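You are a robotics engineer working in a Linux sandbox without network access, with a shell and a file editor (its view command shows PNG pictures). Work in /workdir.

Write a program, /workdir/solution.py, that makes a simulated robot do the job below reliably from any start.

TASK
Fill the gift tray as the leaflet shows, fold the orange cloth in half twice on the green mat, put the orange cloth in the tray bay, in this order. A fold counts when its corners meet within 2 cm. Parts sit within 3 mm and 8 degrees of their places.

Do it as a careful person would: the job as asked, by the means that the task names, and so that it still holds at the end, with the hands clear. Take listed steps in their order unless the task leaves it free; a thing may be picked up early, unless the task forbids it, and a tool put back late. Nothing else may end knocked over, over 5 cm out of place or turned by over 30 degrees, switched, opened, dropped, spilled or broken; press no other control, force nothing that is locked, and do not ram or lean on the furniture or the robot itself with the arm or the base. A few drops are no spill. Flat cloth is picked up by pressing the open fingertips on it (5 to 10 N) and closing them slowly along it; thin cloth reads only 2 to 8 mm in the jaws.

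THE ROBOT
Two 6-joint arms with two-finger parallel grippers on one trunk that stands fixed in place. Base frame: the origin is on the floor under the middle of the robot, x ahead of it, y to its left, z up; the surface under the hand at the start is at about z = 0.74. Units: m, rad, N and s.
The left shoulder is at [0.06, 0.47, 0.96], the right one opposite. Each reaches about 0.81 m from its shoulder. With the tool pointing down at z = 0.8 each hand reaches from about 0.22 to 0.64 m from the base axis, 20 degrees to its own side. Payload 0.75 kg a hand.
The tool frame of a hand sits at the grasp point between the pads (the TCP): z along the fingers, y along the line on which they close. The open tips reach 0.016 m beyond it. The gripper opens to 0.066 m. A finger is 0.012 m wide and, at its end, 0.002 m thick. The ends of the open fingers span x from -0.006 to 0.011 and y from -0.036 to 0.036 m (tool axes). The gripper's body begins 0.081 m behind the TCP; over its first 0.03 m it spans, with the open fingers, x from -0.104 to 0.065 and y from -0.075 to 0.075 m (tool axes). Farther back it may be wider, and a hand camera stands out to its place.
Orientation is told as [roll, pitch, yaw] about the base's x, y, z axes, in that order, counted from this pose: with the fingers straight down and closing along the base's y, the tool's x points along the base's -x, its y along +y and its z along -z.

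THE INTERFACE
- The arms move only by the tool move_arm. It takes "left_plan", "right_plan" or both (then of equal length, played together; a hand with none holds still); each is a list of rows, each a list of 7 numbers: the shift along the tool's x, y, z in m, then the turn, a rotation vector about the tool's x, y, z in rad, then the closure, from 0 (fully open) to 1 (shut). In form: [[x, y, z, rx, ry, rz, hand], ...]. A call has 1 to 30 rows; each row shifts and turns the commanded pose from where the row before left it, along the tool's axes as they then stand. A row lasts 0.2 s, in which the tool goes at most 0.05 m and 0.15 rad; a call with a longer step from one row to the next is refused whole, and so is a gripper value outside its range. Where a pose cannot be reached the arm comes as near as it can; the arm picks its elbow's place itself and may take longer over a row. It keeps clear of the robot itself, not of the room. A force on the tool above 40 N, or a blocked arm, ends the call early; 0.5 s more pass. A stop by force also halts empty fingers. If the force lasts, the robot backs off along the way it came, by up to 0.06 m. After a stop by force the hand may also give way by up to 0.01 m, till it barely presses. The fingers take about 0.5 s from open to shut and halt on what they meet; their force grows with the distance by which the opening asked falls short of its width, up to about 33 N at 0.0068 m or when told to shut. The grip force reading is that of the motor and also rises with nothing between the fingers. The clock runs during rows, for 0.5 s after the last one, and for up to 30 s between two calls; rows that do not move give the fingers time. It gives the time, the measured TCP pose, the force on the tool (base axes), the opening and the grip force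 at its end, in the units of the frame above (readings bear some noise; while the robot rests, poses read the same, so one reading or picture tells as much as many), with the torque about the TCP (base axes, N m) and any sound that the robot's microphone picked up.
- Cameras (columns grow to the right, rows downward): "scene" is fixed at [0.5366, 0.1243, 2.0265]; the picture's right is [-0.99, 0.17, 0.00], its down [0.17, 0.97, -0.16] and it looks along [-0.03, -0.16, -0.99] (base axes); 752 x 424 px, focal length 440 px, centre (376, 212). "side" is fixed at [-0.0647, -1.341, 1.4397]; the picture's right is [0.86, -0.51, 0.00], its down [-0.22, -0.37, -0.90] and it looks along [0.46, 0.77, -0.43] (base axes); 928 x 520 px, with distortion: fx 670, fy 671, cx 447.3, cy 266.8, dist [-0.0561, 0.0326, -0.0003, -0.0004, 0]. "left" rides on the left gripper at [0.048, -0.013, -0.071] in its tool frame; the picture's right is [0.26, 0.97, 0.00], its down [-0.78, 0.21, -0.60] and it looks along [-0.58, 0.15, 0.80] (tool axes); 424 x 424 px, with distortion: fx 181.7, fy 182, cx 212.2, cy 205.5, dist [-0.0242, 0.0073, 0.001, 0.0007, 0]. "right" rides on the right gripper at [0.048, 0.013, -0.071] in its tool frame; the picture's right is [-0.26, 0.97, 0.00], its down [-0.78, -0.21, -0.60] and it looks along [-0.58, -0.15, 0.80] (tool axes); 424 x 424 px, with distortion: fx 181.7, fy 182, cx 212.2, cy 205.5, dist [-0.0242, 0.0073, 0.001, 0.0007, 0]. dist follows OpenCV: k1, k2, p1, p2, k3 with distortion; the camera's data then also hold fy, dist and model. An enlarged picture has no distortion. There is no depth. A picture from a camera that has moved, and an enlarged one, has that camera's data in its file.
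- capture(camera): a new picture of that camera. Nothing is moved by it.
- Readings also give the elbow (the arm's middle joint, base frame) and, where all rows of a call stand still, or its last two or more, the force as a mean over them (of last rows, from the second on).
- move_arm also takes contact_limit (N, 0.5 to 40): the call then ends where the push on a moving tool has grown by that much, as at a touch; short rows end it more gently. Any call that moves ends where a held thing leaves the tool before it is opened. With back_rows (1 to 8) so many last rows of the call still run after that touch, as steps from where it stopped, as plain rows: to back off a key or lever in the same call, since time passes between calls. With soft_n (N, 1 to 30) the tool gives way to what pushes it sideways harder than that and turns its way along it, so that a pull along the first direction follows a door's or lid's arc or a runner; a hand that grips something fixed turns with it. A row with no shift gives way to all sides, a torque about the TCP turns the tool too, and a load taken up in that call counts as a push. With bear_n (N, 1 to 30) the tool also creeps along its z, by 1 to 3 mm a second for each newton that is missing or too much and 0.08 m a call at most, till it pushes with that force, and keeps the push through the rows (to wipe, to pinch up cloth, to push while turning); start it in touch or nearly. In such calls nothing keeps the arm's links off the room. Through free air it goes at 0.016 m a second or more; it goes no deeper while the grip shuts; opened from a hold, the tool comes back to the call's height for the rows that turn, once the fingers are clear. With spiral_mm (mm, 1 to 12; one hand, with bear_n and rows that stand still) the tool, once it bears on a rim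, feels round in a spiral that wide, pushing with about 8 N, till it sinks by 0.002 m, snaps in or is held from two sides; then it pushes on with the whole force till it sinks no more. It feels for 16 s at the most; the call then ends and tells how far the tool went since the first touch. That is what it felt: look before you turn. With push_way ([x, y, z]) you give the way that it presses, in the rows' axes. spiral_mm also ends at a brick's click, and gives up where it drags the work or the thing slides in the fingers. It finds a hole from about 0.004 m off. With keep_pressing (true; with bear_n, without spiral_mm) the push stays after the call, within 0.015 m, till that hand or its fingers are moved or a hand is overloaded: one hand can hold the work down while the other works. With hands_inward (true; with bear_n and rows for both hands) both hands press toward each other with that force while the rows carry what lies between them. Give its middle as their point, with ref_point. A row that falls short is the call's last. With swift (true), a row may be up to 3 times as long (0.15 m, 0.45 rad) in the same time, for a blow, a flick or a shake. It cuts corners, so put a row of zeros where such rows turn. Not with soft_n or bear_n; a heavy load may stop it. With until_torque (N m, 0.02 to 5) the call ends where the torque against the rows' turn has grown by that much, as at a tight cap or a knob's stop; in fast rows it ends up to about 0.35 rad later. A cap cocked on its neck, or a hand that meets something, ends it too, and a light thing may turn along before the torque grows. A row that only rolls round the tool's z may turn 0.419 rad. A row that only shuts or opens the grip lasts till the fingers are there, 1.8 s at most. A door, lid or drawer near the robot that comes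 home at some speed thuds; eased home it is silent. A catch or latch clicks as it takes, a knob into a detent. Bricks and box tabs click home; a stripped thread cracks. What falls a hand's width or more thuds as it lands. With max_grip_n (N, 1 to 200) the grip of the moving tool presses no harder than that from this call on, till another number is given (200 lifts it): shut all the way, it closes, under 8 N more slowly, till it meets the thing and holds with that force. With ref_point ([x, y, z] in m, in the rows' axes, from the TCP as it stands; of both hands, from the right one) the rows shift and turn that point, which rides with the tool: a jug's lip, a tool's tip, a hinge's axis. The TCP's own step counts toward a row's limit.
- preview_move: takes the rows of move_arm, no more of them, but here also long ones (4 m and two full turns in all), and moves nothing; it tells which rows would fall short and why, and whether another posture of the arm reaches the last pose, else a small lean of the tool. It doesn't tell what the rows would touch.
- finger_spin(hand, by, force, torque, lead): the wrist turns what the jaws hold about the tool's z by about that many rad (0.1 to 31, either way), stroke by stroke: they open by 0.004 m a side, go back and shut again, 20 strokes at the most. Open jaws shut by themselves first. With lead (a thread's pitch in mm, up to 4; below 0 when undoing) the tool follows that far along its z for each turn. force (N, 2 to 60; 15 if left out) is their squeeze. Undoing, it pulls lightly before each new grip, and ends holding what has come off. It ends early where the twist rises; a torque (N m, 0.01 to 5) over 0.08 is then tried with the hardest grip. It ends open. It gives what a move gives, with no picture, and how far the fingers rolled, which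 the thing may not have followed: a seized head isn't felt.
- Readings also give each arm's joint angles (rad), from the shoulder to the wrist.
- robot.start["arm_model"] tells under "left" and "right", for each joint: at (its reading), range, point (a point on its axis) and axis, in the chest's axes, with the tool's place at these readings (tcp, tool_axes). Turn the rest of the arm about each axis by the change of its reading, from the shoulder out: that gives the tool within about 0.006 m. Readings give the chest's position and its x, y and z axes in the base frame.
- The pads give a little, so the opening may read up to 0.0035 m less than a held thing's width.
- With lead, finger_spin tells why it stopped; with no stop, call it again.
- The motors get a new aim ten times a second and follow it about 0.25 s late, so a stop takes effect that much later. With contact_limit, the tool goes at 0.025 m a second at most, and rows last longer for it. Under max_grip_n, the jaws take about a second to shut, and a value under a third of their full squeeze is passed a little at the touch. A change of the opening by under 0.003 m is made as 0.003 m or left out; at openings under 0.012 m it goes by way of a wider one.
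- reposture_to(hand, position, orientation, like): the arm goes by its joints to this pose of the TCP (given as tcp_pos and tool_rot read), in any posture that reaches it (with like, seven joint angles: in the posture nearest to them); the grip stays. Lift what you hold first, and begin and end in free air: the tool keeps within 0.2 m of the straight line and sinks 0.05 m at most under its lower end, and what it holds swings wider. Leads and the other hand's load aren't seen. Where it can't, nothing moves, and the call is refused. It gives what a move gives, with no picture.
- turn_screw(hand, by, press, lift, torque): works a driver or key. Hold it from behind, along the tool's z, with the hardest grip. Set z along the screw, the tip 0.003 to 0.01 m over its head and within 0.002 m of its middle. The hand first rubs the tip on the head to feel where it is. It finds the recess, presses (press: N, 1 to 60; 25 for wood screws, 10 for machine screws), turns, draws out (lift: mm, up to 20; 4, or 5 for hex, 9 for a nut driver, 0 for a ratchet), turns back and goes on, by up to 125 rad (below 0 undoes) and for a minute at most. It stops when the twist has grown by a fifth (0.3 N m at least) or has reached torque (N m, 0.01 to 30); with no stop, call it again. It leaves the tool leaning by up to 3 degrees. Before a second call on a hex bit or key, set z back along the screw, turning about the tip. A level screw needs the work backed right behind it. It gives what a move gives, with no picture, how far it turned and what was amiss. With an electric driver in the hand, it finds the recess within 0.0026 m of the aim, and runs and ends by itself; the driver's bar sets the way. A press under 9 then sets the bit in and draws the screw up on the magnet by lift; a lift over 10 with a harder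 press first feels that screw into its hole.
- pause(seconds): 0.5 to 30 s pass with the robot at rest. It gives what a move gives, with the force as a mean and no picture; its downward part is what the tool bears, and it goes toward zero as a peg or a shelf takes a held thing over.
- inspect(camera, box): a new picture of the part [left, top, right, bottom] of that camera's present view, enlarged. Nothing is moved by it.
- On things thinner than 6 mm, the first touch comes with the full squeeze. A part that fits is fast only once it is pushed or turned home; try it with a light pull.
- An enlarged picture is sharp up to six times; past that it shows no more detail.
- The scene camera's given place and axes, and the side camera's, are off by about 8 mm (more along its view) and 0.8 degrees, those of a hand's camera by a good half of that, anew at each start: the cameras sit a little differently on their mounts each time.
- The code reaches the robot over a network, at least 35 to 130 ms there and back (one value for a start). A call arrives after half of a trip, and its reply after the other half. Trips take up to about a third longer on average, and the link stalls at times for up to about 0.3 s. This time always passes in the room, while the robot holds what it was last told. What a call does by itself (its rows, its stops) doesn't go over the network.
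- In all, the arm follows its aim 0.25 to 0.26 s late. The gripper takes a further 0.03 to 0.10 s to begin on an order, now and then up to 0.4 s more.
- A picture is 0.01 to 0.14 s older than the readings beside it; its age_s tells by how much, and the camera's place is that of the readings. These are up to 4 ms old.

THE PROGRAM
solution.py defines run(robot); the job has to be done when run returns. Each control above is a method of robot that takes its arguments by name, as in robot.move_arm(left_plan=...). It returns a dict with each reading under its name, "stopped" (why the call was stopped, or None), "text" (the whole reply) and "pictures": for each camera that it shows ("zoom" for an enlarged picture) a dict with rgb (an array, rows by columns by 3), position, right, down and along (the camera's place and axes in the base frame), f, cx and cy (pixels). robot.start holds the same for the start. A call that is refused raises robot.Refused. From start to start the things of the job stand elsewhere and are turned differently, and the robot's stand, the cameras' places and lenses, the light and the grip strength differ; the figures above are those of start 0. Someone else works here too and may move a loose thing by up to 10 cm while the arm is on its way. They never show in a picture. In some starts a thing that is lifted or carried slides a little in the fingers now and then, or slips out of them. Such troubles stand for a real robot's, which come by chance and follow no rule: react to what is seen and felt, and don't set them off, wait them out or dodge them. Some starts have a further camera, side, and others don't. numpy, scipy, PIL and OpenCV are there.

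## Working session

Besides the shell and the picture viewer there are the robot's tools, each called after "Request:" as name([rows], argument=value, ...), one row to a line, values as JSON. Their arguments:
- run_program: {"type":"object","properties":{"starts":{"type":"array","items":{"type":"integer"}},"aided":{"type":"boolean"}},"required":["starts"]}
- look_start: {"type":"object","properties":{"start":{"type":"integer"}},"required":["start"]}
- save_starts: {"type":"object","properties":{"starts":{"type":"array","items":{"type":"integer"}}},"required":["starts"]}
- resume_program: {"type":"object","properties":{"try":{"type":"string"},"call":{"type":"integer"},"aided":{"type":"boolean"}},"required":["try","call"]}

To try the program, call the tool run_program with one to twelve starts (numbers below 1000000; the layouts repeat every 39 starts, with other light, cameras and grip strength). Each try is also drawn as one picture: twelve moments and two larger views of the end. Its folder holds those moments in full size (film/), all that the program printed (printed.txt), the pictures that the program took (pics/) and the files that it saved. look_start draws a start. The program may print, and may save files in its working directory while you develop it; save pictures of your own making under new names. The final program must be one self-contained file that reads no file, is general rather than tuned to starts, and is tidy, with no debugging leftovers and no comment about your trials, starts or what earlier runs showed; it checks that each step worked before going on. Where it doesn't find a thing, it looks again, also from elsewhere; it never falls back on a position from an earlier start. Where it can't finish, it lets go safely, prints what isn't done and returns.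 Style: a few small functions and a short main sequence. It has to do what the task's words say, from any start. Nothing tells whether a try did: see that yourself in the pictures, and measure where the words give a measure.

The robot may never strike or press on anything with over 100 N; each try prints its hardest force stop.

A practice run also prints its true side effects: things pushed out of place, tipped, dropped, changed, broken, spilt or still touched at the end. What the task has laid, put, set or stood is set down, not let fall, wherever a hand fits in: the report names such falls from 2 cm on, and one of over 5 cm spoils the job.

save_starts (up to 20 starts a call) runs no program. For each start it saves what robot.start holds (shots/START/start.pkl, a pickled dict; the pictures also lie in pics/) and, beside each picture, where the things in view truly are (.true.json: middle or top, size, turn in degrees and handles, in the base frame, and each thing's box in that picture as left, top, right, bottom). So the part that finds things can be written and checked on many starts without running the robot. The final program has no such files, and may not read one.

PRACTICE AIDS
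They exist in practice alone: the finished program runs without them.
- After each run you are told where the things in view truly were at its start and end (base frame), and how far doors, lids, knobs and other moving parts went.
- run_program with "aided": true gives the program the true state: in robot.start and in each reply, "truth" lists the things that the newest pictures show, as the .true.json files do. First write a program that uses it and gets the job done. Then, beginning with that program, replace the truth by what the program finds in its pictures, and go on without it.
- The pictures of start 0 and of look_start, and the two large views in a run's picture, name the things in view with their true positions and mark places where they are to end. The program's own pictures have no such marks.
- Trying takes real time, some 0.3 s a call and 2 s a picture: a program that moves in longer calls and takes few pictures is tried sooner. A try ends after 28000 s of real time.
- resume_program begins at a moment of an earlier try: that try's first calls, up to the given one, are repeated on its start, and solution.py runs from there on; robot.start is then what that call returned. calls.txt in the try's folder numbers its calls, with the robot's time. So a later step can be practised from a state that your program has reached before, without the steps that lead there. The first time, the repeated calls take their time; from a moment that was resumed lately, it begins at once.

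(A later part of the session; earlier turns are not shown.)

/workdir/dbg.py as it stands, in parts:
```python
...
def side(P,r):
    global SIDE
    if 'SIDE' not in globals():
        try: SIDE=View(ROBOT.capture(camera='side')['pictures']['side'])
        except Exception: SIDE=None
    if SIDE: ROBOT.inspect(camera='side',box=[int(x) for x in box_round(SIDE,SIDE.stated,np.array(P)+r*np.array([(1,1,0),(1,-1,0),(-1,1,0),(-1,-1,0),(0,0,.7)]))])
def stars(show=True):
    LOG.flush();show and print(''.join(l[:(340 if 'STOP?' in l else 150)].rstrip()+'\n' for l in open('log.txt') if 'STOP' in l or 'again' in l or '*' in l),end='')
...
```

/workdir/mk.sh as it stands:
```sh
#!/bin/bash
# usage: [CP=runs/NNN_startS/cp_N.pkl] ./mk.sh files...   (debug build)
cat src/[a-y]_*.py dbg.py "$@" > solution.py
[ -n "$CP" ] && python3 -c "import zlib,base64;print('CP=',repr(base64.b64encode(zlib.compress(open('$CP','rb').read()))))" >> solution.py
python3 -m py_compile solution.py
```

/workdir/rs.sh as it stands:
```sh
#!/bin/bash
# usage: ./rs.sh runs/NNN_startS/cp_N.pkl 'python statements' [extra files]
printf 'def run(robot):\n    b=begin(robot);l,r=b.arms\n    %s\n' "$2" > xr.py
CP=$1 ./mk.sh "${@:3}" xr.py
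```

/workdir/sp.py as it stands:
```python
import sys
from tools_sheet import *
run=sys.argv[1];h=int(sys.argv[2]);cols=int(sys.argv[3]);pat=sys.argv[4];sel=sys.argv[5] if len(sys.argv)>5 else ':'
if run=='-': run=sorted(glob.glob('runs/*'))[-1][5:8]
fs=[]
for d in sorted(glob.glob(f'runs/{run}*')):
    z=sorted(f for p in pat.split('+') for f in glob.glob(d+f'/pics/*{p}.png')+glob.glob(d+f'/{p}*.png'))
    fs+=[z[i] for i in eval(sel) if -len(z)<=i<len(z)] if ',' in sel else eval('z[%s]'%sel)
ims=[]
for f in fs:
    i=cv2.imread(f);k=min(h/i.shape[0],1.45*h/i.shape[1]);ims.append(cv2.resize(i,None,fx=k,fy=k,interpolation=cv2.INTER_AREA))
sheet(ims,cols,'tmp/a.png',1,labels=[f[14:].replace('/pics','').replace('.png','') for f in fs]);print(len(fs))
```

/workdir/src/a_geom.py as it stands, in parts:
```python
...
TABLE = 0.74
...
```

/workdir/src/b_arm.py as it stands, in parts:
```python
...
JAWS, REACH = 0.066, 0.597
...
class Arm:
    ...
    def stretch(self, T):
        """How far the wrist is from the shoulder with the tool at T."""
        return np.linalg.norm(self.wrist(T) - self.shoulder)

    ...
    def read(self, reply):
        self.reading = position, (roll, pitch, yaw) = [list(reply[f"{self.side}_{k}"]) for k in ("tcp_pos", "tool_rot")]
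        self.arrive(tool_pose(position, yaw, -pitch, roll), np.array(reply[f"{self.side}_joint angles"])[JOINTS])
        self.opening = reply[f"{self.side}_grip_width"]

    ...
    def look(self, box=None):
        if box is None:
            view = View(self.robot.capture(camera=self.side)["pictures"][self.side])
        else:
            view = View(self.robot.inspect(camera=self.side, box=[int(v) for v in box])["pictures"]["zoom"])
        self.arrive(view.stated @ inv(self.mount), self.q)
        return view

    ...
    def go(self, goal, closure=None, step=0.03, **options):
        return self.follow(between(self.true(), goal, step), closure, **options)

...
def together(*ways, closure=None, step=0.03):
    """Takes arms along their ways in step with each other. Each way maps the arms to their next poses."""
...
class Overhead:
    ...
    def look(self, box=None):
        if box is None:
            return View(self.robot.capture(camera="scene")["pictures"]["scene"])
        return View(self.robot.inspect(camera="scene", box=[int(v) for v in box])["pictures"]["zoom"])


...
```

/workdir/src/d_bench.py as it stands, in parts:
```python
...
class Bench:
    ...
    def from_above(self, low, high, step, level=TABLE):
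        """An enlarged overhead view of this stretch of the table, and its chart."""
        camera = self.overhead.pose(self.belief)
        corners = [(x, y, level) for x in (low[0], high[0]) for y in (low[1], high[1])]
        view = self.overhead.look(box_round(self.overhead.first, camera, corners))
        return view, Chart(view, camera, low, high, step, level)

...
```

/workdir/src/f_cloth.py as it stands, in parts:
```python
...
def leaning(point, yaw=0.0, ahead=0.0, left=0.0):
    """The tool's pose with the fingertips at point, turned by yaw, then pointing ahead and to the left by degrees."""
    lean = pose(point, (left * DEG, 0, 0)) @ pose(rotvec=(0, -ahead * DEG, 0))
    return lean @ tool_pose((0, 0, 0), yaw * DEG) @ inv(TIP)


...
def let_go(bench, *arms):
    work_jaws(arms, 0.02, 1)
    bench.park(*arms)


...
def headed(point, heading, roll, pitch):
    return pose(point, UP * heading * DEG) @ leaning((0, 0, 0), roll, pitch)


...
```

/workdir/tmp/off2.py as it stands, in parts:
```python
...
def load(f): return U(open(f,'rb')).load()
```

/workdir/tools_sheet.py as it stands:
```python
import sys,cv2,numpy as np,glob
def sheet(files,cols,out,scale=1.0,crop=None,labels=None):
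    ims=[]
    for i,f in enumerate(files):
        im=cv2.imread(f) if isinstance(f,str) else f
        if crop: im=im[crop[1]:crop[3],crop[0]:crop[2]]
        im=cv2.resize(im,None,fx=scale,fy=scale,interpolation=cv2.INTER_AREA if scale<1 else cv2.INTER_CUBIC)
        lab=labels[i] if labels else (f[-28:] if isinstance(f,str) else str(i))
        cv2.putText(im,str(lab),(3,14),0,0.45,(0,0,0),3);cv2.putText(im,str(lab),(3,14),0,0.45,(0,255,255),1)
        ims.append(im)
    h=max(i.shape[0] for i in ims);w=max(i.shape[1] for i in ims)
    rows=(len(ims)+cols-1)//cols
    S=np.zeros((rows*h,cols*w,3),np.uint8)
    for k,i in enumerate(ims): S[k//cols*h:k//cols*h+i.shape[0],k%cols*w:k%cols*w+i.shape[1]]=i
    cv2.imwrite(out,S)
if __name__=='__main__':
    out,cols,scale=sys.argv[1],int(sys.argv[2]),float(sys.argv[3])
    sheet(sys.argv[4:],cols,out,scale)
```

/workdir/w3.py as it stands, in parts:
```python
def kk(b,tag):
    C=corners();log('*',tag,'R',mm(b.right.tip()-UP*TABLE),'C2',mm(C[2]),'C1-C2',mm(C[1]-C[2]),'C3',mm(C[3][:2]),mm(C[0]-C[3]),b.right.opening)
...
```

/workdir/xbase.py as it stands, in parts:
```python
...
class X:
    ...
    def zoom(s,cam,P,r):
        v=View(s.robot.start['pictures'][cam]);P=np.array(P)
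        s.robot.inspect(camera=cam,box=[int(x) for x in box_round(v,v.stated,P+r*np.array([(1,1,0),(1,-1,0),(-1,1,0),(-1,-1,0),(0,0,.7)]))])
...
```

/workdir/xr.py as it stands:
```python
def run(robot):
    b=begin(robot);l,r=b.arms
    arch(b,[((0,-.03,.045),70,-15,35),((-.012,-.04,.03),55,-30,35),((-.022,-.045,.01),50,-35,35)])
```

```bash
cd /workdir; grep -h -E "tri|shut|alone" runs/145_start*/log.txt | cut -c1-170; echo; for s in 8 21 26 1 9 12 15 17 20 24 32 35; do echo $s $(grep -h -E " tri " runs/157_start$s/log.txt | head -1| cut -c1-120); done; for s in 2 3 4 5 6 7 8 10 26 30 37; do echo $s $(grep -h -E "creased|FOLD1" runs/145_start$s/log.txt | cut -c1-200); done
```

```text
213 + tri 3 (-27,4,1) C2 (387,-111,0) C1 (-22,5,0)
216 + shut tip (376,-98,9) C1 (-5,-7,-9) C2 (12,-15,-9) C3 (321,214) C0 (10,12,1) [0.0, 0.0018]
228 + tri 3 (-26,10,0) C2 (380,-112,3) C1 (-19,9,-3)
231 + shut tip (371,-93,12) C1 (-5,-11,-12) C2 (12,-19,-11) C3 (321,212) C0 (9,10,0) [0.0, 0.0018]
242 + tri 3 (-34,22,-2) C2 (383,-113,3) C1 (-18,13,-3)
245 + shut tip (367,-82,10) C1 (1,-18,-10) C2 (17,-33,-6) C3 (321,209) C0 (8,10,0) [0.0, 0.0018]
256 + tri 3 (-35,11,0) C2 (385,-106,1) C1 (-21,3,1)
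259 + shut tip (367,-85,6) C1 (2,-17,-4) C2 (23,-22,-6) C3 (321,205) C0 (9,10,0) [0.0, 0.0018]
207 + tri 3 (-12,9,3) C2 (380,-120,0) C1 (-10,4,0)
210 + shut tip (385,-103,10) C1 (-10,-11,-10) C2 (0,-16,-10) C3 (337,210) C0 (-6,5,1) [0.0, 0.0018]
222 + tri 3 (-20,9,-1) C2 (383,-115,3) C1 (-17,2,-3)
225 + shut tip (379,-96,8) C1 (-9,-17,-8) C2 (7,-19,-5) C3 (338,206) C0 (-6,6,1) [0.0, 0.0018]
236 + tri 3 (-28,12,3) C2 (385,-111,2) C1 (-18,-1,-2)
239 + shut tip (376,-88,12) C1 (-6,-24,-12) C2 (12,-23,-11) C3 (338,204) C0 (-6,6,1) [0.0, 0.0018]
250 + tri 3 (-34,10,0) C2 (391,-108,0) C1 (-22,-5,2)
253 + shut tip (374,-88,9) C1 (-2,-24,-8) C2 (19,-20,-9) C3 (338,202) C0 (-5,7,1) [0.0, 0.0018]
239 + tri 3 (-10,11,2) C2 (374,-119,0) C1 (-10,6,0)
242 + shut tip (382,-96,7) C1 (-10,-16,-7) C2 (2,-22,-7) C3 (326,209) C0 (4,7,1) [0.0, 0.0017]
254 + tri 3 (-25,11,3) C2 (380,-116,0) C1 (-20,0,0)
257 + shut tip (374,-95,10) C1 (-8,-22,-10) C2 (5,-26,-6) C3 (325,202) C0 (4,7,1) [0.0, 0.0017]
268 + tri 3 (-29,13,2) C2 (381,-116,1) C1 (-16,-2,-1)
271 + shut tip (370,-91,8) C1 (-7,-30,-4) C2 (10,-29,-2) C3 (325,194) C0 (4,8,1) [0.0, 0.0017]
282 + tri 3 (-24,10,-5) C2 (382,-119,4) C1 (-15,-1,-4)
285 + shut tip (377,-96,6) C1 (-8,-22,-4) C2 (10,-20,-6) C3 (326,190) C0 (4,8,1) [0.0, 0.0017]
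245 + tri 3 (2,2,0) C2 (360,-120,44) C1 (-4,10,-10)
248 + shut tip (380,-106,51) C1 (-16,9,6) C2 (-14,-8,6) C3 (326,202) C0 (6,9,1) [0.0018, 0.0018]
257 + alone grip (-4,4,-5) hd 1.7 K (26,7,0) (-2,17,0) J (13,9) (7,10,1) len 0.325
277 + shut C3 (327,164,0) (12,15,0) (-9,3,0) (-8,17,0) max 24 open 0.19 w [0.0115, 0.0021]
213 + tri 3 (-5,2,-8) C2 (358,-117,28) C1 (-6,4,-5)
216 + shut tip (370,-106,28) C1 (-11,-4,13) C2 (-4,-13,6) C3 (337,211) C0 (-7,-3,1) [0.0018, 0.0015]
225 + alone grip (10,16,-5) hd 1.2 K (0,0,-1) (-7,9,7) J (-6,-2) (-8,-1,1) len 0.329
245 + shut C3 (331,162,0) (-4,1,1) (-4,19,0) (1,21,9) max 22 open 0.2 w [0.0117, 0.0021]
237 + tri 3 (-2,6,3) C2 (354,-123,28) C1 (-2,6,-3)
240 + shut tip (372,-106,39) C1 (-15,-4,12) C2 (-15,-11,10) C3 (324,203) C0 (5,7,-1) [0.0018, 0.0018]
249 + alone grip (6,-13,-5) hd 4.0 K (22,13,4) (-1,7,2) J (-2,4) (4,4,-1) len 0.320
269 + shut C3 (318,144,1) (8,17,-1) (0,50,-1) (-2,56,2) max 56 open 0.23 w [0.0119, 0.0022]
215 + tri 3 (-4,6,7) C2 (359,-128,21) C1 (-3,4,4)
218 + shut tip (376,-113,37) C1 (-17,-1,17) C2 (5,-9,-4) C3 (317,201) C0 (6,5,1) [0.0018, 0.0016]
227 + alone grip (5,7,-5) hd 1.4 K (-9,4,10) (-23,8,20) J (-2,3) (6,2,0) len 0.324
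247 + shut C3 (322,151,0) (8,10,1) (-9,29,6) (17,34,5) max 38 open 0.22 w [0.0117, 0.0019]
228 + tri 3 (-2,5,5) C2 (354,-125,18) C1 (-3,4,5)
231 + shut tip (374,-111,32) C1 (-17,-6,13) C2 (-15,-8,11) C3 (323,205) C0 (1,3,0) [0.0016, 0.0016]
240 + alone grip (18,22,-5) hd 1.3 K (5,0,0) (-1,2,2) J (-3,-2) (-6,-3,1) len 0.329
260 + shut C3 (318,168,0) (-2,3,1) (3,-7,1) (-3,-11,5) max 14 open 0.21 w [0.0117, 0.002]
211 + tri 3 (-11,5,-10) C2 (372,-126,22) C1 (-8,5,-7)
214 + shut tip (379,-110,18) C1 (-6,-8,12) C2 (2,-18,4) C3 (344,201) C0 (-3,8,1) [0.0015, 0.0017]
223 + alone grip (3,17,-5) hd 1.4 K (-5,1,0) (-8,10,7) J (-12,11) (-6,10,1) len 0.341
243 + shut C3 (339,172,0) (-1,17,0) (-12,13,0) (-4,22,1) max 22 open 0.19 w [0.0116, 0.0018]
208 + tri 3 (0,4,-4) C2 (354,-125,28) C1 (-5,7,-6)
211 + shut tip (370,-114,30) C1 (-12,-3,6) C2 (-7,-14,3) C3 (314,200) C0 (1,2,1) [0.0017, 0.0017]
220 + alone grip (4,16,-5) hd 2.1 K (2,0,5) (-5,11,3) J (6,3) (2,2,0) len 0.337
240 + shut C3 (324,183,0) (4,5,1) (0,0,11) (-1,8,10) max 12 open 0.22 w [0.0118, 0.0023]
225 + tri 3 (-11,10,0) C2 (379,-116,0) C1 (-7,4,0)
228 + shut tip (386,-97,8) C1 (-9,-13,-8) C2 (-2,-17,-8) C3 (333,211) C0 (6,5,1) [0.0, 0.0016]
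240 + tri 3 (-12,10,-7) C2 (373,-116,6) C1 (-8,4,-5)
243 + shut tip (378,-97,7) C1 (-11,-15,-7) C2 (-2,-18,-3) C3 (333,209) C0 (6,6,1) [0.0, 0.0016]
254 + tri 3 (-18,14,-6) C2 (374,-110,6) C1 (-6,1,-4)
257 + shut tip (373,-87,7) C1 (-2,-23,-6) C2 (3,-24,-2) C3 (333,205) C0 (6,6,1) [0.0, 0.0016]
268 + tri 3 (-17,11,-12) C2 (376,-110,7) C1 (-6,-1,-2)
271 + shut tip (378,-92,2) C1 (-2,-17,-1) C2 (6,-15,-2) C3 (333,203) C0 (6,7,1) [0.0, 0.0016]

8 242 + tri 3 (-17,21,-5) C2 (403,-115,1) C1 (-10,7,-1)
21 226 + tri 3 (-5,-2,-7) C2 (351,-117,35) C1 (-3,1,-3)
26 248 + tri 2 (-21,5,29) C2 (411,-109,0) C1 (-11,3,0)
1
9 224 + tri 3 (-25,8,28) C2 (417,-123,0) C1 (-7,-8,3)
12 208 + tri 3 (5,8,-7) C2 (344,-135,31) C1 (-1,2,-1)
15 280 + tri 3 (-13,6,11) C2 (397,-100,0) C1 (-7,2,10)
17 227 + tri 3 (-1,-1,5) C2 (368,-108,0) C1 (8,2,10)
20 230 + tri 3 (-1,4,3) C2 (376,-118,0) C1 (-2,5,2)
24 225 + tri 2 (-25,7,19) C2 (415,-108,5) C1 (-8,2,-5)
32 287 + tri 3 (-15,0,9) C2 (388,-108,0) C1 (-7,-1,0)
35 221 + tri 3 (-6,5,-1) C2 (366,-131,40) C1 (-1,7,-7)
2 186 + creased 0.0 (0,4) (0,3) (1,5) (-3,5) 195 __pycache__ an1.py an2.py an3.py base.py dbg.py dev.py fit1.py fit2.py fs.py last.py lg.sh log.txt mk.sh mk2.sh off.py old pics rs.sh runs sh.py shots sm.py solution.py sp.py src stack.py start0 t1.py tmp tools_sheet.py v1.py v2.py vv.py w1.py w2.py w3.py w4.py w5.py w6.py w7.py w8.py w9.py x1.py x10r.py x11r.py x12r.py x13r.py x14r.py x15r.py x16r.py x17r.py x18.py x18r.py x19r.py x2.py x20.py x20r.py x21.py x21r.py x22.py x23.py x24.py x25.py x26.py x27.py x28.py x29.py x2r.py x3r.py x4r.py x5r.py x6r.py x7r.py x8.py x8r.py x9r.py xbase.py xr.py y1.py y2.py y3.py y4.py y5.py y6.py y7.py y8.py y9.py z1.py z2.py z3.py z4.py z5.py z6.py FOLD1 0.292 right (318,-34,0) (-3,5,0) left (307,304,1) (-6,4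,1) w [0.0196, 0.0018]
3 213 + creased 0.0 (5,1) (3,0) (5,-2) (4,0) 224 + creased 0.0 (4,1) (2,1) (4,-3) (6,-1) 233 __pycache__ an1.py an2.py an3.py base.py dbg.py dev.py fit1.py fit2.py fs.py last.py lg.sh log.txt mk.sh mk2.sh off.py old pics rs.sh runs sh.py shots sm.py solution.py sp.py src stack.py start0 t1.py tmp tools_sheet.py v1.py v2.py vv.py w1.py w2.py w3.py w4.py w5.py w6.py w7.py w8.py w9.py x1.py x10r.py x11r.py x12r.py x13r.py x14r.py x15r.py x16r.py x17r.py x18.py x18r.py x19r.py x2.py x20.py x20r.py x21.py x21r.py x22.py x23.py x24.py x25.py x26.py x27.py x28.py x29.py x2r.py x3r.py x4r.py x5r.py x6r.py x7r.py x8.py x8r.py x9r.py xbase.py xr.py y1.py y2.py y3.py y4.py y5.py y6.py y7.py y8.py y9.py z1.py z2.py z3.py z4.py z5.py z6.py FOLD1 0.291 right (328,-26,1) (-1,11,1) left (318,312,1) (6,7,1) w [0.0199, 0.0018]
4 194 + creased 0.0 (-1,4) (-1,2) (0,3) (-2,5) 203 __pycache__ an1.py an2.py an3.py base.py dbg.py dev.py fit1.py fit2.py fs.py last.py lg.sh log.txt mk.sh mk2.sh off.py old pics rs.sh runs sh.py shots sm.py solution.py sp.py src stack.py start0 t1.py tmp tools_sheet.py v1.py v2.py vv.py w1.py w2.py w3.py w4.py w5.py w6.py w7.py w8.py w9.py x1.py x10r.py x11r.py x12r.py x13r.py x14r.py x15r.py x16r.py x17r.py x18.py x18r.py x19r.py x2.py x20.py x20r.py x21.py x21r.py x22.py x23.py x24.py x25.py x26.py x27.py x28.py x29.py x2r.py x3r.py x4r.py x5r.py x6r.py x7r.py x8.py x8r.py x9r.py xbase.py xr.py y1.py y2.py y3.py y4.py y5.py y6.py y7.py y8.py y9.py z1.py z2.py z3.py z4.py z5.py z6.py FOLD1 0.294 right (310,-34,1) (1,5,1) left (296,304,1) (9,5,2) w [0.0195, 0.0016]
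5 207 + creased 0.0 (5,2) (2,1) (4,-1) (4,1) 216 __pycache__ an1.py an2.py an3.py base.py dbg.py dev.py fit1.py fit2.py fs.py last.py lg.sh log.txt mk.sh mk2.sh off.py old pics rs.sh runs sh.py shots sm.py solution.py sp.py src stack.py start0 t1.py tmp tools_sheet.py v1.py v2.py vv.py w1.py w2.py w3.py w4.py w5.py w6.py w7.py w8.py w9.py x1.py x10r.py x11r.py x12r.py x13r.py x14r.py x15r.py x16r.py x17r.py x18.py x18r.py x19r.py x2.py x20.py x20r.py x21.py x21r.py x22.py x23.py x24.py x25.py x26.py x27.py x28.py x29.py x2r.py x3r.py x4r.py x5r.py x6r.py x7r.py x8.py x8r.py x9r.py xbase.py xr.py y1.py y2.py y3.py y4.py y5.py y6.py y7.py y8.py y9.py z1.py z2.py z3.py z4.py z5.py z6.py FOLD1 0.293 right (306,-30,1) (7,3,1) left (297,310,0) (2,3,0) w [0.0196, 0.0016]
6 190 + creased 0.0 (-4,1) (-5,0) (-5,0) (-5,2) 199 __pycache__ an1.py an2.py an3.py base.py dbg.py dev.py fit1.py fit2.py fs.py last.py lg.sh log.txt mk.sh mk2.sh off.py old pics rs.sh runs sh.py shots sm.py solution.py sp.py src stack.py start0 t1.py tmp tools_sheet.py v1.py v2.py vv.py w1.py w2.py w3.py w4.py w5.py w6.py w7.py w8.py w9.py x1.py x10r.py x11r.py x12r.py x13r.py x14r.py x15r.py x16r.py x17r.py x18.py x18r.py x19r.py x2.py x20.py x20r.py x21.py x21r.py x22.py x23.py x24.py x25.py x26.py x27.py x28.py x29.py x2r.py x3r.py x4r.py x5r.py x6r.py x7r.py x8.py x8r.py x9r.py xbase.py xr.py y1.py y2.py y3.py y4.py y5.py y6.py y7.py y8.py y9.py z1.py z2.py z3.py z4.py z5.py z6.py FOLD1 0.290 right (318,-28,1) (-8,9,1) left (314,309,1) (-2,10,1) w [0.0197, 0.0017]
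7 187 + creased 0.0 (15,4) (3,-1) (3,-1) (4,0) 196 __pycache__ an1.py an2.py an3.py base.py dbg.py dev.py fit1.py fit2.py fs.py last.py lg.sh log.txt mk.sh mk2.sh off.py old pics rs.sh runs sh.py shots sm.py solution.py sp.py src stack.py start0 t1.py tmp tools_sheet.py v1.py v2.py vv.py w1.py w2.py w3.py w4.py w5.py w6.py w7.py w8.py w9.py x1.py x10r.py x11r.py x12r.py x13r.py x14r.py x15r.py x16r.py x17r.py x18.py x18r.py x19r.py x2.py x20.py x20r.py x21.py x21r.py x22.py x23.py x24.py x25.py x26.py x27.py x28.py x29.py x2r.py x3r.py x4r.py x5r.py x6r.py x7r.py x8.py x8r.py x9r.py xbase.py xr.py y1.py y2.py y3.py y4.py y5.py y6.py y7.py y8.py y9.py z1.py z2.py z3.py z4.py z5.py z6.py FOLD1 0.291 right (309,-32,1) (0,8,1) left (296,304,0) (2,1,0) w [0.0196, 0.0017]
8 204 + creased 0.0 (-1,-1) (-1,-1) (-1,3) (-15,6) 213 __pycache__ an1.py an2.py an3.py base.py dbg.py dev.py fit1.py fit2.py fs.py last.py lg.sh log.txt mk.sh mk2.sh off.py old pics rs.sh runs sh.py shots sm.py solution.py sp.py src stack.py start0 t1.py tmp tools_sheet.py v1.py v2.py vv.py w1.py w2.py w3.py w4.py w5.py w6.py w7.py w8.py w9.py x1.py x10r.py x11r.py x12r.py x13r.py x14r.py x15r.py x16r.py x17r.py x18.py x18r.py x19r.py x2.py x20.py x20r.py x21.py x21r.py x22.py x23.py x24.py x25.py x26.py x27.py x28.py x29.py x2r.py x3r.py x4r.py x5r.py x6r.py x7r.py x8.py x8r.py x9r.py xbase.py xr.py y1.py y2.py y3.py y4.py y5.py y6.py y7.py y8.py y9.py z1.py z2.py z3.py z4.py z5.py z6.py FOLD1 0.288 right (313,-27,1) (2,5,1) left (308,309,1) (5,6,1) w [0.0196, 0.0016]
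10 192 + creased 0.0 (-2,1) (-5,-2) (-3,-4) (-2,-3) 201 __pycache__ an1.py an2.py an3.py base.py dbg.py dev.py fit1.py fit2.py fs.py last.py lg.sh log.txt mk.sh mk2.sh off.py old pics rs.sh runs sh.py shots sm.py solution.py sp.py src stack.py start0 t1.py tmp tools_sheet.py v1.py v2.py vv.py w1.py w2.py w3.py w4.py w5.py w6.py w7.py w8.py w9.py x1.py x10r.py x11r.py x12r.py x13r.py x14r.py x15r.py x16r.py x17r.py x18.py x18r.py x19r.py x2.py x20.py x20r.py x21.py x21r.py x22.py x23.py x24.py x25.py x26.py x27.py x28.py x29.py x2r.py x3r.py x4r.py x5r.py x6r.py x7r.py x8.py x8r.py x9r.py xbase.py xr.py y1.py y2.py y3.py y4.py y5.py y6.py y7.py y8.py y9.py z1.py z2.py z3.py z4.py z5.py z6.py FOLD1 0.286 right (321,-27,0) (-8,12,0) left (299,311,1) (10,12,1) w [0.0198, 0.0018]
26 218 + creased 0.0 (1,5) (1,3) (3,4) (1,6) 227 __pycache__ an1.py an2.py an3.py base.py dbg.py dev.py fit1.py fit2.py fs.py last.py lg.sh log.txt mk.sh mk2.sh off.py old pics rs.sh runs sh.py shots sm.py solution.py sp.py src stack.py start0 t1.py tmp tools_sheet.py v1.py v2.py vv.py w1.py w2.py w3.py w4.py w5.py w6.py w7.py w8.py w9.py x1.py x10r.py x11r.py x12r.py x13r.py x14r.py x15r.py x16r.py x17r.py x18.py x18r.py x19r.py x2.py x20.py x20r.py x21.py x21r.py x22.py x23.py x24.py x25.py x26.py x27.py x28.py x29.py x2r.py x3r.py x4r.py x5r.py x6r.py x7r.py x8.py x8r.py x9r.py xbase.py xr.py y1.py y2.py y3.py y4.py y5.py y6.py y7.py y8.py y9.py z1.py z2.py z3.py z4.py z5.py z6.py FOLD1 0.289 right (320,-34,1) (-3,7,1) left (299,303,1) (4,6,1) w [0.0196, 0.0017]
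30 192 + creased 0.0 (0,1) (-1,-2) (1,-4) (0,-2) 201 __pycache__ an1.py an2.py an3.py base.py dbg.py dev.py fit1.py fit2.py fs.py last.py lg.sh log.txt mk.sh mk2.sh off.py old pics rs.sh runs sh.py shots sm.py solution.py sp.py src stack.py start0 t1.py tmp tools_sheet.py v1.py v2.py vv.py w1.py w2.py w3.py w4.py w5.py w6.py w7.py w8.py w9.py x1.py x10r.py x11r.py x12r.py x13r.py x14r.py x15r.py x16r.py x17r.py x18.py x18r.py x19r.py x2.py x20.py x20r.py x21.py x21r.py x22.py x23.py x24.py x25.py x26.py x27.py x28.py x29.py x2r.py x3r.py x4r.py x5r.py x6r.py x7r.py x8.py x8r.py x9r.py xbase.py xr.py y1.py y2.py y3.py y4.py y5.py y6.py y7.py y8.py y9.py z1.py z2.py z3.py z4.py z5.py z6.py FOLD1 0.295 right (319,-26,1) (-6,7,1) left (310,308,1) (-7,-2,1) w [0.0195, 0.0015]
37 216 + creased 0.0 (-3,5) (-2,2) (0,4) (-3,8) 225 __pycache__ an1.py an2.py an3.py base.py dbg.py dev.py fit1.py fit2.py fs.py last.py lg.sh log.txt mk.sh mk2.sh off.py old pics rs.sh runs sh.py shots sm.py solution.py sp.py src stack.py start0 t1.py tmp tools_sheet.py v1.py v2.py vv.py w1.py w2.py w3.py w4.py w5.py w6.py w7.py w8.py w9.py x1.py x10r.py x11r.py x12r.py x13r.py x14r.py x15r.py x16r.py x17r.py x18.py x18r.py x19r.py x2.py x20.py x20r.py x21.py x21r.py x22.py x23.py x24.py x25.py x26.py x27.py x28.py x29.py x2r.py x3r.py x4r.py x5r.py x6r.py x7r.py x8.py x8r.py x9r.py xbase.py xr.py y1.py y2.py y3.py y4.py y5.py y6.py y7.py y8.py y9.py z1.py z2.py z3.py z4.py z5.py z6.py FOLD1 0.290 right (310,-30,1) (3,5,1) left (304,308,2) (9,6,-1) w [0.0198, 0.0018]
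```

```bash
cd /workdir; for r in 159 160 161; do grep -h '\*' runs/${r}_start26/log.txt | cut -c1-130; echo; done; ls runs/159_start26/pics runs/160_start26/pics runs/161_start26/pics | grep -E "zoom|:" | tr '\n' ' '; python3 - <<'E'
import glob,cv2
from tools_sheet import *
fs=[]
for r in (160,161): fs+=sorted(glob.glob(f'runs/{r}_start26/pics/*zoom.png'))[:3]
ims=[cv2.resize(cv2.imread(f),(480,330)) for f in fs]
sheet(ims,3,'tmp/a.png',1,labels=[f[5:] for f in fs])
E
```

```text
240 * 0 R (236,-617,240) C2 (328,-35,0) C1-C2 (-5,3,0) C3 (316,304) (-7,-1,1) 0.0199
240 * edge (326,-33,740) (458,-21,740)
244 * h (-1)
250 * shut R (406,-4,0) C2 (338,-28,0) C1-C2 (-6,-2,1) C3 (316,304) (-8,0,1) 0.0
252 * up R (393,-16,9) C2 (329,-28,0) C1-C2 (-7,-1,1) C3 (317,304) (-7,0,1) 0.0
255 * up R (411,-73,42) C2 (329,-28,0) C1-C2 (-7,-1,1) C3 (317,305) (-7,-1,1) 0.0

237 * 0 R (446,-1,6) C2 (329,-35,0) C1-C2 (-6,3,0) C3 (316,304) (-7,-1,1) 0.0017
239 * twist R (447,1,13) C2 (332,-38,0) C1-C2 (11,-1,1) C3 (328,291) (-8,-3,1) 0.0017
244 * open R (443,4,8) C2 (335,-45,0) C1-C2 (10,0,2) C3 (328,291) (-8,-3,1) 0.0115
247 * slid R (388,2,8) C2 (306,-37,0) C1-C2 (1,8,1) C3 (341,298) (-8,-1,1) 0.0118
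251 * up R (388,-30,21) C2 (296,-41,0) C1-C2 (-4,5,0) C3 (353,290) (-6,0,0) 0.0017
254 * up R (390,-78,27) C2 (287,-60,0) C1-C2 (-1,-2,1) C3 (356,242) (-6,0,1) 0.0017

237 * 0 R (446,-1,6) C2 (329,-35,0) C1-C2 (-6,3,0) C3 (316,304) (-7,-1,1) 0.0017
239 * pre R (381,-70,49) C2 (310,-43,0) C1-C2 (-12,1,0) C3 (342,250) (-5,1,1) 0.0017
245 * free R (412,-37,14) C2 (294,-40,0) C1-C2 (-13,1,0) C3 (340,246) (-6,1,0) 0.0347
248 * in R (413,10,13) C2 (291,-37,0) C1-C2 (-12,-1,1) C3 (340,246) (-6,2,1) 0.0347
252 * up R (410,-18,15) C2 (287,-34,0) C1-C2 (-11,-2,0) C3 (340,246) (-6,2,1) 0.0
255 * up R (409,-51,23) C2 (286,-34,0) C1-C2 (-11,-2,0) C3 (340,246) (-6,2,1) 0.0
258 * up R (406,-80,25) C2 (286,-34,0) C1-C2 (-11,-2,0) C3 (340,246) (-6,2,1) 0.0

runs/159_start26/pics: 277_zoom.json 277_zoom.png 285_zoom.json 285_zoom.png 287_zoom.json 287_zoom.png 291_zoom.json 291_zoom.png 294_zoom.json 294_zoom.png runs/160_start26/pics: 279_zoom.json 279_zoom.png 283_zoom.json 283_zoom.png 286_zoom.json 286_zoom.png 290_zoom.json 290_zoom.png 293_zoom.json 293_zoom.png runs/161_start26/pics: 279_zoom.json 279_zoom.png 284_zoom.json 284_zoom.png 287_zoom.json 287_zoom.png 291_zoom.json 291_zoom.png 294_zoom.json 294_zoom.png 297_zoom.json 297_zoom.png 
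```

View /workdir/tmp/a.png

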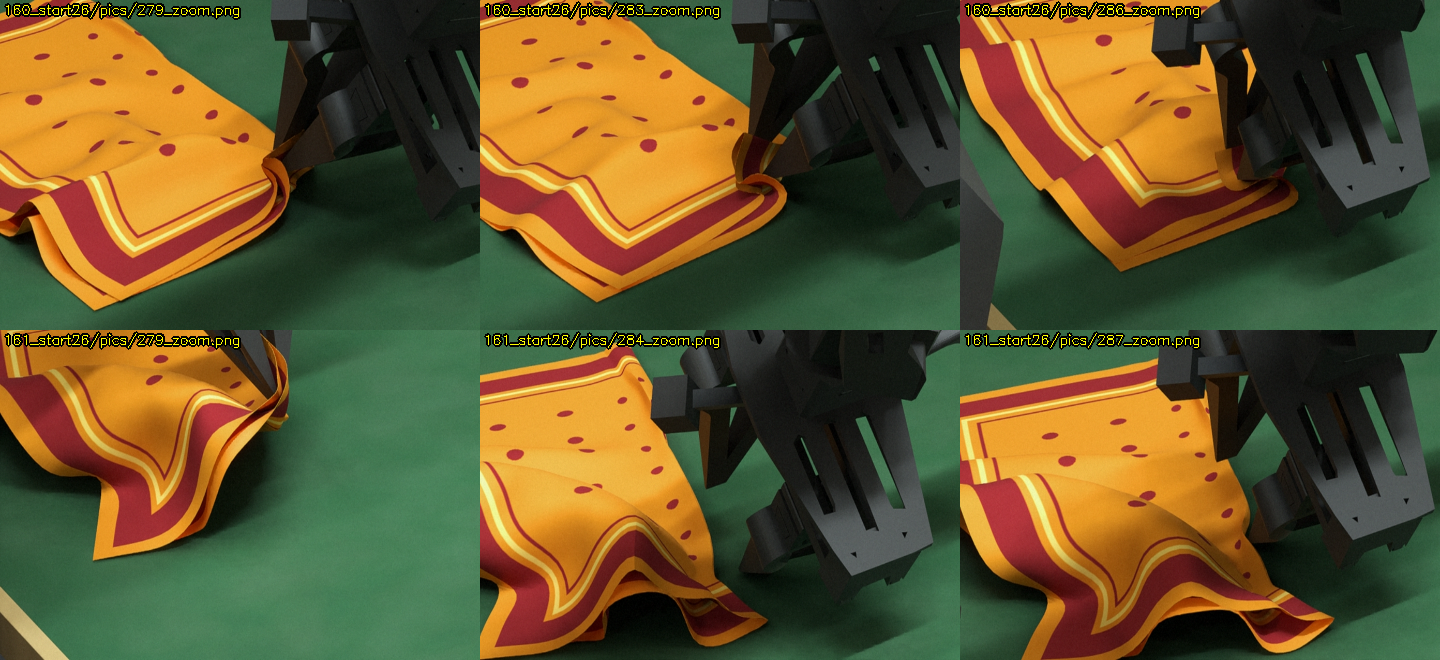

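```bash
cd /workdir; tail -25 runs/161_start26/calls.txt | cut -c1-200 | head -5; python3 - <<'E'
import json,numpy as np
j=json.load(open('runs/161_start26/pics/279_zoom.json'));print(j.keys())
E
ls runs/161_start26 | grep -v fit; grep -n "WRIST\|STOP" runs/161_start26/log.txt runs/162_start26/log.txt | cut -c1-200; cat tmp/off2.py; grep -n "def stance" -A14 src/a_geom.py; grep -n "def tip_pose" -A8 src/a_geom.py; grep -n "^def \|^class " off.py; cat src/c_chart.py | head -60
```

```text
235 348.8 s move_arm
236 348.9 s capture
237 349.0 s capture
238 351.1 s move_arm
239 351.2 s capture
dict_keys(['position', 'right', 'down', 'along', 'f', 'cx', 'cy', 'age_s'])
calls.txt
film
film.png
log.txt
pics
printed.txt
solution.py
runs/161_start26/log.txt:2:237 WRIST right 58 0.71 [ 58.  70.   2. -14. 118. -35.]
runs/161_start26/log.txt:4:242 WRIST right 107 0.61 [ 58.  70.   8. -16. 119. -37.]
import sys,pickle,io
src=''.join(open(f'src/{n}').read() for n in('a_geom.py','b_arm.py','c_chart.py','d_bench.py','e_parts.py','f_cloth.py'))+open('dbg.py').read()
exec(src)
class U(pickle.Unpickler):
    def persistent_load(s,k): return globals()[k]
def load(f): return U(open(f,'rb')).load()
86:def stance(T):
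87-    """The fingertips' position, yaw, tilt and roll of a tool pose."""
88-    roll, pitch, yaw = Rotation.from_matrix(T[:3, :3] * (-1, 1, -1)).as_euler("xyz")
89-    return np.r_[(T @ TIP)[:3, 3], yaw, -pitch, roll]
90-
91-
92-def shifted(T, by):
93-    return pose(by) @ T
94-
95-
96-def circle(radius, z, n=48):
97-    a = np.linspace(0, 2 * np.pi, n + 1)
98-    return np.c_[radius * np.cos(a), radius * np.sin(a), np.full(n + 1, z)]
99-
100-
81:def tip_pose(position, yaw=0.0, tilt=0.0, roll=0.0):
82-    """The tool's pose with the middle between its fingertips at position."""
83-    return tool_pose(position, yaw, tilt, roll) @ inv(TIP)
84-
85-
86-def stance(T):
87-    """The fingertips' position, yaw, tilt and roll of a tool pose."""
88-    roll, pitch, yaw = Rotation.from_matrix(T[:3, :3] * (-1, 1, -1)).as_euler("xyz")
89-    return np.r_[(T @ TIP)[:3, 3], yaw, -pitch, roll]
4:class R: start=pickle.load(open('shots/1/start.pkl','rb'))
6:def boxp(x,y,z): return np.array([(a,b,c) for a in np.linspace(*x,7) for b in np.linspace(*y,7) for c in np.linspace(*z,5)])
8:def check(l,r):
11:def track(ways,ql,qr):


# ---------------------------------------------------------------- finding things by their colours

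TINTS = {"stand": (0.68, 0.12), "blue jar": (0.0, 1.0), "bell": (0.63, -0.68), "green jar": (-0.4, -0.3),
         "candlestick": (0.72, -0.68), "candle": (0.5, 0.27), "stick": (0.68, -0.1)}


class Chart:
    """A view laid out flat on a level: rows run along x, columns along y."""

    def __init__(self, view, camera, low, high, step, level=TABLE):
        x, y = np.meshgrid(np.arange(low[0], high[0], step), np.arange(low[1], high[1], step), indexing="ij")
        self.step, self.eye, self.points = step, camera[:3, 3], np.dstack([x, y, np.full(x.shape, level)])
        pixels = view.project(carry(inv(camera), self.points))
        self.seen = view.shows(pixels)
        self.rgb = view.colours(pixels) * self.seen[..., None]

    def cleaned(self, mask, narrowest, gaps=0.0):
        """The mask with small gaps closed and narrow strips left out."""
        mask = mask.astype(np.uint8)
        for kind, width in ((cv2.MORPH_CLOSE, gaps), (cv2.MORPH_OPEN, narrowest)):
            mask = cv2.morphologyEx(mask, kind, np.ones((int(width / self.step) | 1,) * 2))
        return mask

    def largest(self, mask, narrowest, gaps=0.0):
        """The points of the cleaned mask's largest patch."""
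        count, labels, stats, _ = cv2.connectedComponentsWithStats(self.cleaned(mask, narrowest, gaps))
        return self.points[labels == 1 + stats[1:, 4].argmax()] if count > 1 else np.zeros((0, 3))

    def tints(self):
        """The logs of red to green and of blue to green, counted from those of the mat."""
        logs = np.log(self.rgb + 8)
        tints = logs[..., ::2] - logs[..., 1:2]
        return (tints - np.median(tints[is_green(self.rgb)], 0)) * self.seen[..., None]

    def likeness(self, part, tile=40):
        """For each point, how much the picture looks as if the part stood there (up to 1)."""
        tints, reach = self.tints(), int(0.07 / self.step)
        own = np.exp(-((tints - TINTS[part.name]) ** 2).sum(-1) / 0.25)
        own *= np.clip(np.linalg.norm(tints, axis=-1) / 0.15 - 0.7, 0, 1)
        out, own = np.zeros(own.shape), np.pad(own, reach).astype(np.float32)
        grid = np.moveaxis(np.mgrid[-reach:reach + 1, -reach:reach + 1], 0, -1) * self.step
        for i, j in np.ndindex(*np.ceil(np.array(out.shape) / tile).astype(int)):
            rows, columns = slice(i * tile, (i + 1) * tile), slice(j * tile, (j + 1) * tile)
            window = own[i * tile:(i + 1) * tile + 2 * reach, j * tile:(j + 1) * tile + 2 * reach]
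            if window[reach // 2:-reach // 2, reach // 2:-reach // 2].max() > 0.5:
                away = self.points[rows, columns].mean((0, 1)) - self.eye
                gap = np.full(grid.shape[:2], 1.0)
                for z in part.levels[::2]:
                    grown = away[2] / (away[2] + z)
                    radius = np.interp(z, part.heights, part.radii) * grown
                    gap = np.minimum(gap, np.hypot(*np.moveaxis(grid - away[:2] * (grown - 1), -1, 0)) - radius)
                inside, ring = gap < 0, (gap > MM) & (gap < 4.5 * MM)
                shape = (inside / inside.sum() - ring / ring.sum()).astype(np.float32)
                out[rows, columns] = cv2.matchTemplate(window, shape, cv2.TM_CCORR)
        return out


def is_green(rgb):
```

```bash
cd /workdir; cat >> w3.py <<'E'
def come_round(b):
    together(*[{b.left: headed((0.3, y, 0.96), -10, roll, pitch)} for y, roll, pitch in
               ((0.35, -80, 0), (0.25, -145, 0), (0.15, -205, 15), (0.08, -235, 30))], step=0.045)
def strut(b,ways,free=False):
    r=b.right;l=b.left;kk(b,'0')
    def show(t): kk(b,t);side([(.35,-.02,TABLE+.015)],.085)
    for x,y,h,*a in ways:
        r.go(leaning((x,y,TABLE+h),*a)@b.awry,step=.012);show('strut')
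    come_round(b);l.go(headed((.3,.0,TABLE+.04),-15,102,46),1-.06/JAWS,step=.025);l.look()
    if free: let_go(b,r);show('free');l.look();b.from_above((.25,-.15),(.5,.15),.01)
    stars()
E
./rs.sh runs/157_start26/cp_236.pkl 'strut(b,[(.44,-.01,.03,90,0,-5),(.41,-.04,.05,90,-10,-15),(.395,-.07,.05,90,-15,-15)],True)' w3.py
```

```text
(no output)
```

Request:
resume_program(try="runs/157_start26", call=236, aided=true)

```text
start 26: the program ran to its end; ended at 372 s after 21 calls; force stops 0; side effects: none; picture: runs/163_start26/film.png
truly, at the start (base frame, m): incense stand middle [0.64, -0.279, 0.757], turned 61.0 degrees; blue powder jar middle [0.573, -0.253, 0.765], turned -34.0 degrees; brass bell middle [0.311, -0.193, 0.779], turned 134.0 degrees; green powder jar middle [0.404, -0.229, 0.765], turned 25.0 degrees; brass candlestick middle [0.429, -0.147, 0.763], turned -25.0 degrees; white candle middle [0.499, -0.204, 0.765], turned -28.0 degrees; stubby incense stick middle [0.668, -0.196, 0.758], turned -98.0 degrees; orange cloth middle [0.529, 0.063, 0.742], its own corners [[0.359, 0.227, 0.74], [0.359, -0.102, 0.74], [0.699, -0.103, 0.74], [0.699, 0.227, 0.74]], 100% lying open; green mat top [0.597, -0.13, 0.74], turned -90.0 degrees; tray bay top [0.415, -0.435, 0.745], turned -90.0 degrees; red-lined gift tray middle [0.446, -0.435, 0.752], turned -90.0 degrees
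truly, at the end (base frame, m): incense stand middle [0.562, -0.342, 0.769], turned -12.0 degrees; blue powder jar middle [0.561, -0.382, 0.777], turned -34.0 degrees; brass bell middle [0.562, -0.432, 0.791], turned 135.0 degrees; green powder jar middle [0.561, -0.481, 0.777], turned 25.0 degrees; brass candlestick middle [0.562, -0.528, 0.775], turned -26.0 degrees; white candle middle [0.562, -0.527, 0.807], turned -28.0 degrees; stubby incense stick middle [0.562, -0.342, 0.792], turned 171.0 degrees; orange cloth middle [0.384, 0.065, 0.742], its own corners [[0.344, 0.245, 0.74], [0.278, -0.085, 0.74], [0.283, -0.088, 0.74], [0.351, 0.245, 0.74]], 44% lying open; green mat top [0.597, -0.13, 0.74], turned -90.0 degrees; tray bay top [0.415, -0.435, 0.745], turned -90.0 degrees; gold parcel middle [0.387, -0.825, 0.757], turned -85.0 degrees; red-lined gift tray middle [0.446, -0.435, 0.752], turned -90.0 degrees; wick packet middle [0.497, -0.825, 0.755], turned -93.0 degrees
truly, parts that move: floor fan vanes turns from 0 (shut) to 180 (open) degrees: 0 at the start, 0 to 0 on the way, 0 at the end
237 * 0 R (446,-1,6) C2 (329,-35,0) C1-C2 (-6,3,0) C3 (316,304) (-7,-1,1) 0.0017
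239 * strut R (442,-9,31) C2 (329,-44,1) C1-C2 (-6,2,0) C3 (322,295) (-7,0,0) 0.0017
243 * strut R (410,-39,50) C2 (294,-60,15) C1-C2 (-6,3,0) C3 (345,274) (-7,0,0) 0.0017
246 * strut R (395,-68,49) C2 (288,-77,0) C1-C2 (-5,4,0) C3 (356,253) (-7,1,1) 0.0017
250 STOP?  left hand out of reach, approached as far as the arm can: row 7 (row 7: the arm would meet the robot's body; short by 0.003 m and 0.017 rad)
254 * free R (235,-620,238) C2 (283,-88,0) C1-C2 (-5,3,0) C3 (351,245) (-7,0,0) 0.0199
```

```bash
cd /workdir; python3 sp.py - 330 4 zoom+left '-7:'
```

```text
7
```

View /workdir/tmp/a.png

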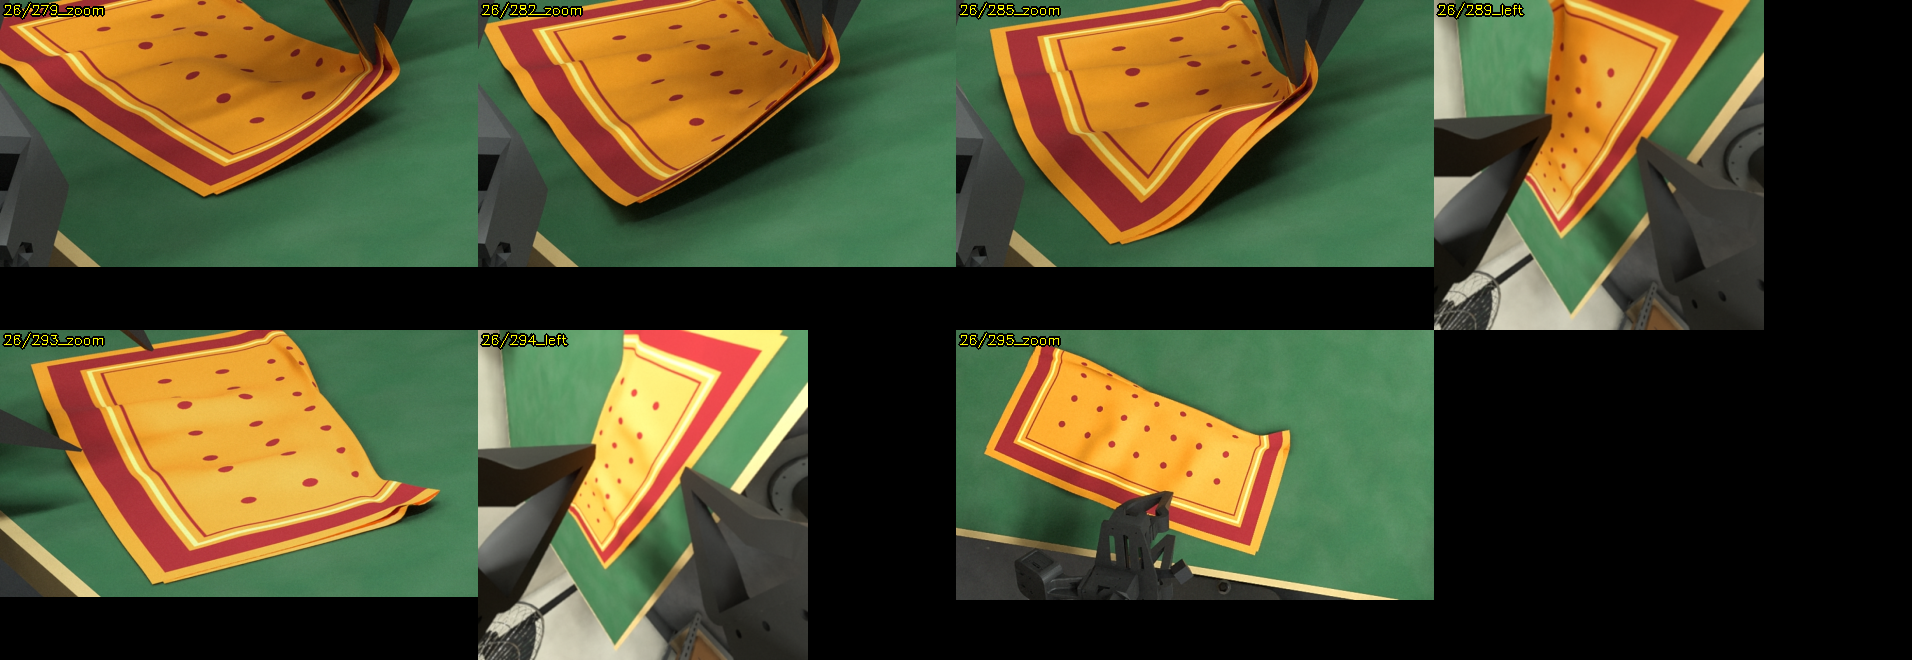

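```bash
cd /workdir; cat > tmp/o3.py <<'E'
exec(open('tmp/off2.py').read())
b=load('runs/157_start26/cp_236.pkl');r=b.right
for x,y in((.41,-.04),(.41,-.07),(.41,-.1),(.43,-.1),(.39,-.07),(.39,-.1)):
    print(x,y,[(ah,le,round(r.stretch(leaning((x,y,TABLE+.05),100,ah,le)),3)) for ah,le in((-10,-15),(-20,-15),(-30,-15),(-20,0),(-30,0),(-10,-25))])
E
python3 tmp/o3.py; cat off.py; cat >> w3.py <<'E'
def trough(b,ways,pics=()):
    r=b.right;l=b.left;kk(b,'0')
    for i,(x,y,h,*a) in enumerate(ways):
        r.go(leaning((x,y,TABLE+h),*a)@b.awry,step=.012);kk(b,'%d %s'%(i,a))
        if i in pics: side([(x-.06,y,TABLE+.025)],.085)
    stars()
E
```

```text
0.41 -0.04 [(-10, -15, np.float64(0.625)), (-20, -15, np.float64(0.645)), (-30, -15, np.float64(0.665)), (-20, 0, np.float64(0.607)), (-30, 0, np.float64(0.631)), (-10, -25, np.float64(0.652))]
0.41 -0.07 [(-10, -15, np.float64(0.601)), (-20, -15, np.float64(0.623)), (-30, -15, np.float64(0.644)), (-20, 0, np.float64(0.586)), (-30, 0, np.float64(0.611)), (-10, -25, np.float64(0.628))]
0.41 -0.1 [(-10, -15, np.float64(0.579)), (-20, -15, np.float64(0.602)), (-30, -15, np.float64(0.623)), (-20, 0, np.float64(0.566)), (-30, 0, np.float64(0.591)), (-10, -25, np.float64(0.604))]
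0.43 -0.1 [(-10, -15, np.float64(0.592)), (-20, -15, np.float64(0.616)), (-30, -15, np.float64(0.638)), (-20, 0, np.float64(0.581)), (-30, 0, np.float64(0.607)), (-10, -25, np.float64(0.617))]
0.39 -0.07 [(-10, -15, np.float64(0.589)), (-20, -15, np.float64(0.61)), (-30, -15, np.float64(0.63)), (-20, 0, np.float64(0.572)), (-30, 0, np.float64(0.596)), (-10, -25, np.float64(0.616))]
0.39 -0.1 [(-10, -15, np.float64(0.566)), (-20, -15, np.float64(0.588)), (-30, -15, np.float64(0.608)), (-20, 0, np.float64(0.551)), (-30, 0, np.float64(0.576)), (-10, -25, np.float64(0.592))]
import pickle,numpy as np
exec(open('src/a_geom.py').read());exec(open('src/b_arm.py').read());exec(open('src/c_chart.py').read());exec(open('src/d_bench.py').read());exec(open('src/e_parts.py').read());exec(open('src/f_cloth.py').read())
np.set_printoptions(suppress=True,linewidth=200,precision=3)
class R: start=pickle.load(open('shots/1/start.pkl','rb'))
B=Belief();L,Rr=[Arm(R,B,s) for s in('left','right')]
def boxp(x,y,z): return np.array([(a,b,c) for a in np.linspace(*x,7) for b in np.linspace(*y,7) for c in np.linspace(*z,5)])
BODY=np.vstack([boxp((-.028,.028),(-.075,.075),(-.081,-.115)),boxp((-.104,.035),(-.04,.04),(-.081,-.111)),boxp((-.13,.035),(-.04,.04),(-.11,-.17)),boxp((.035,.07),(-.03,.03),(-.06,-.1)),boxp((-.025,.025),(-.042,.042),(-.04,-.081))])
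def check(l,r):
    a,b=carry(l,BODY),carry(r,BODY);q=[arm.solve(T,arm.comfortable(T)) for arm,T in((L,l),(Rr,r))]
    print('gap %d low %d %d stretch %.3f %.3f'%(1e3*np.linalg.norm(a[:,None]-b[None],axis=-1).min(),1e3*(a[:,2].min()-TABLE),1e3*(b[:,2].min()-TABLE),L.stretch(l),Rr.stretch(r)),np.round(q[0]/DEG)[3:],np.round(q[1]/DEG)[3:])
def track(ways,ql,qr):
    """ways: list of (left pose,right pose)"""
    prev=None
    for l,r in ways:
        lo=[9,9];gap=9;st=[0,0]
        if prev:
            n=max(len(between(prev[0],l,.02)),len(between(prev[1],r,.02)));P=zip(between(prev[0],l,.02,n),between(prev[1],r,.02,n))
        else: P=[(l,r)]
        for a,b in P:
            ql,qr=L.solve(a,ql),Rr.solve(b,qr);lo=np.minimum(lo,[ql[4],qr[4]]);st=np.maximum(st,[L.stretch(a),Rr.stretch(b)])
            A,Bb=carry(a,BODY),carry(b,BODY);gap=min(gap,np.linalg.norm(A[:,None]-Bb[None],axis=-1).min())
        print('gap %d low %d %d stretch %.3f %.3f q5 %d %d'%(1e3*gap,1e3*(A[:,2].min()-TABLE),1e3*(Bb[:,2].min()-TABLE),*st,*(lo/DEG)),np.round(ql/DEG)[3:],np.round(qr/DEG)[3:]);prev=l,r
```

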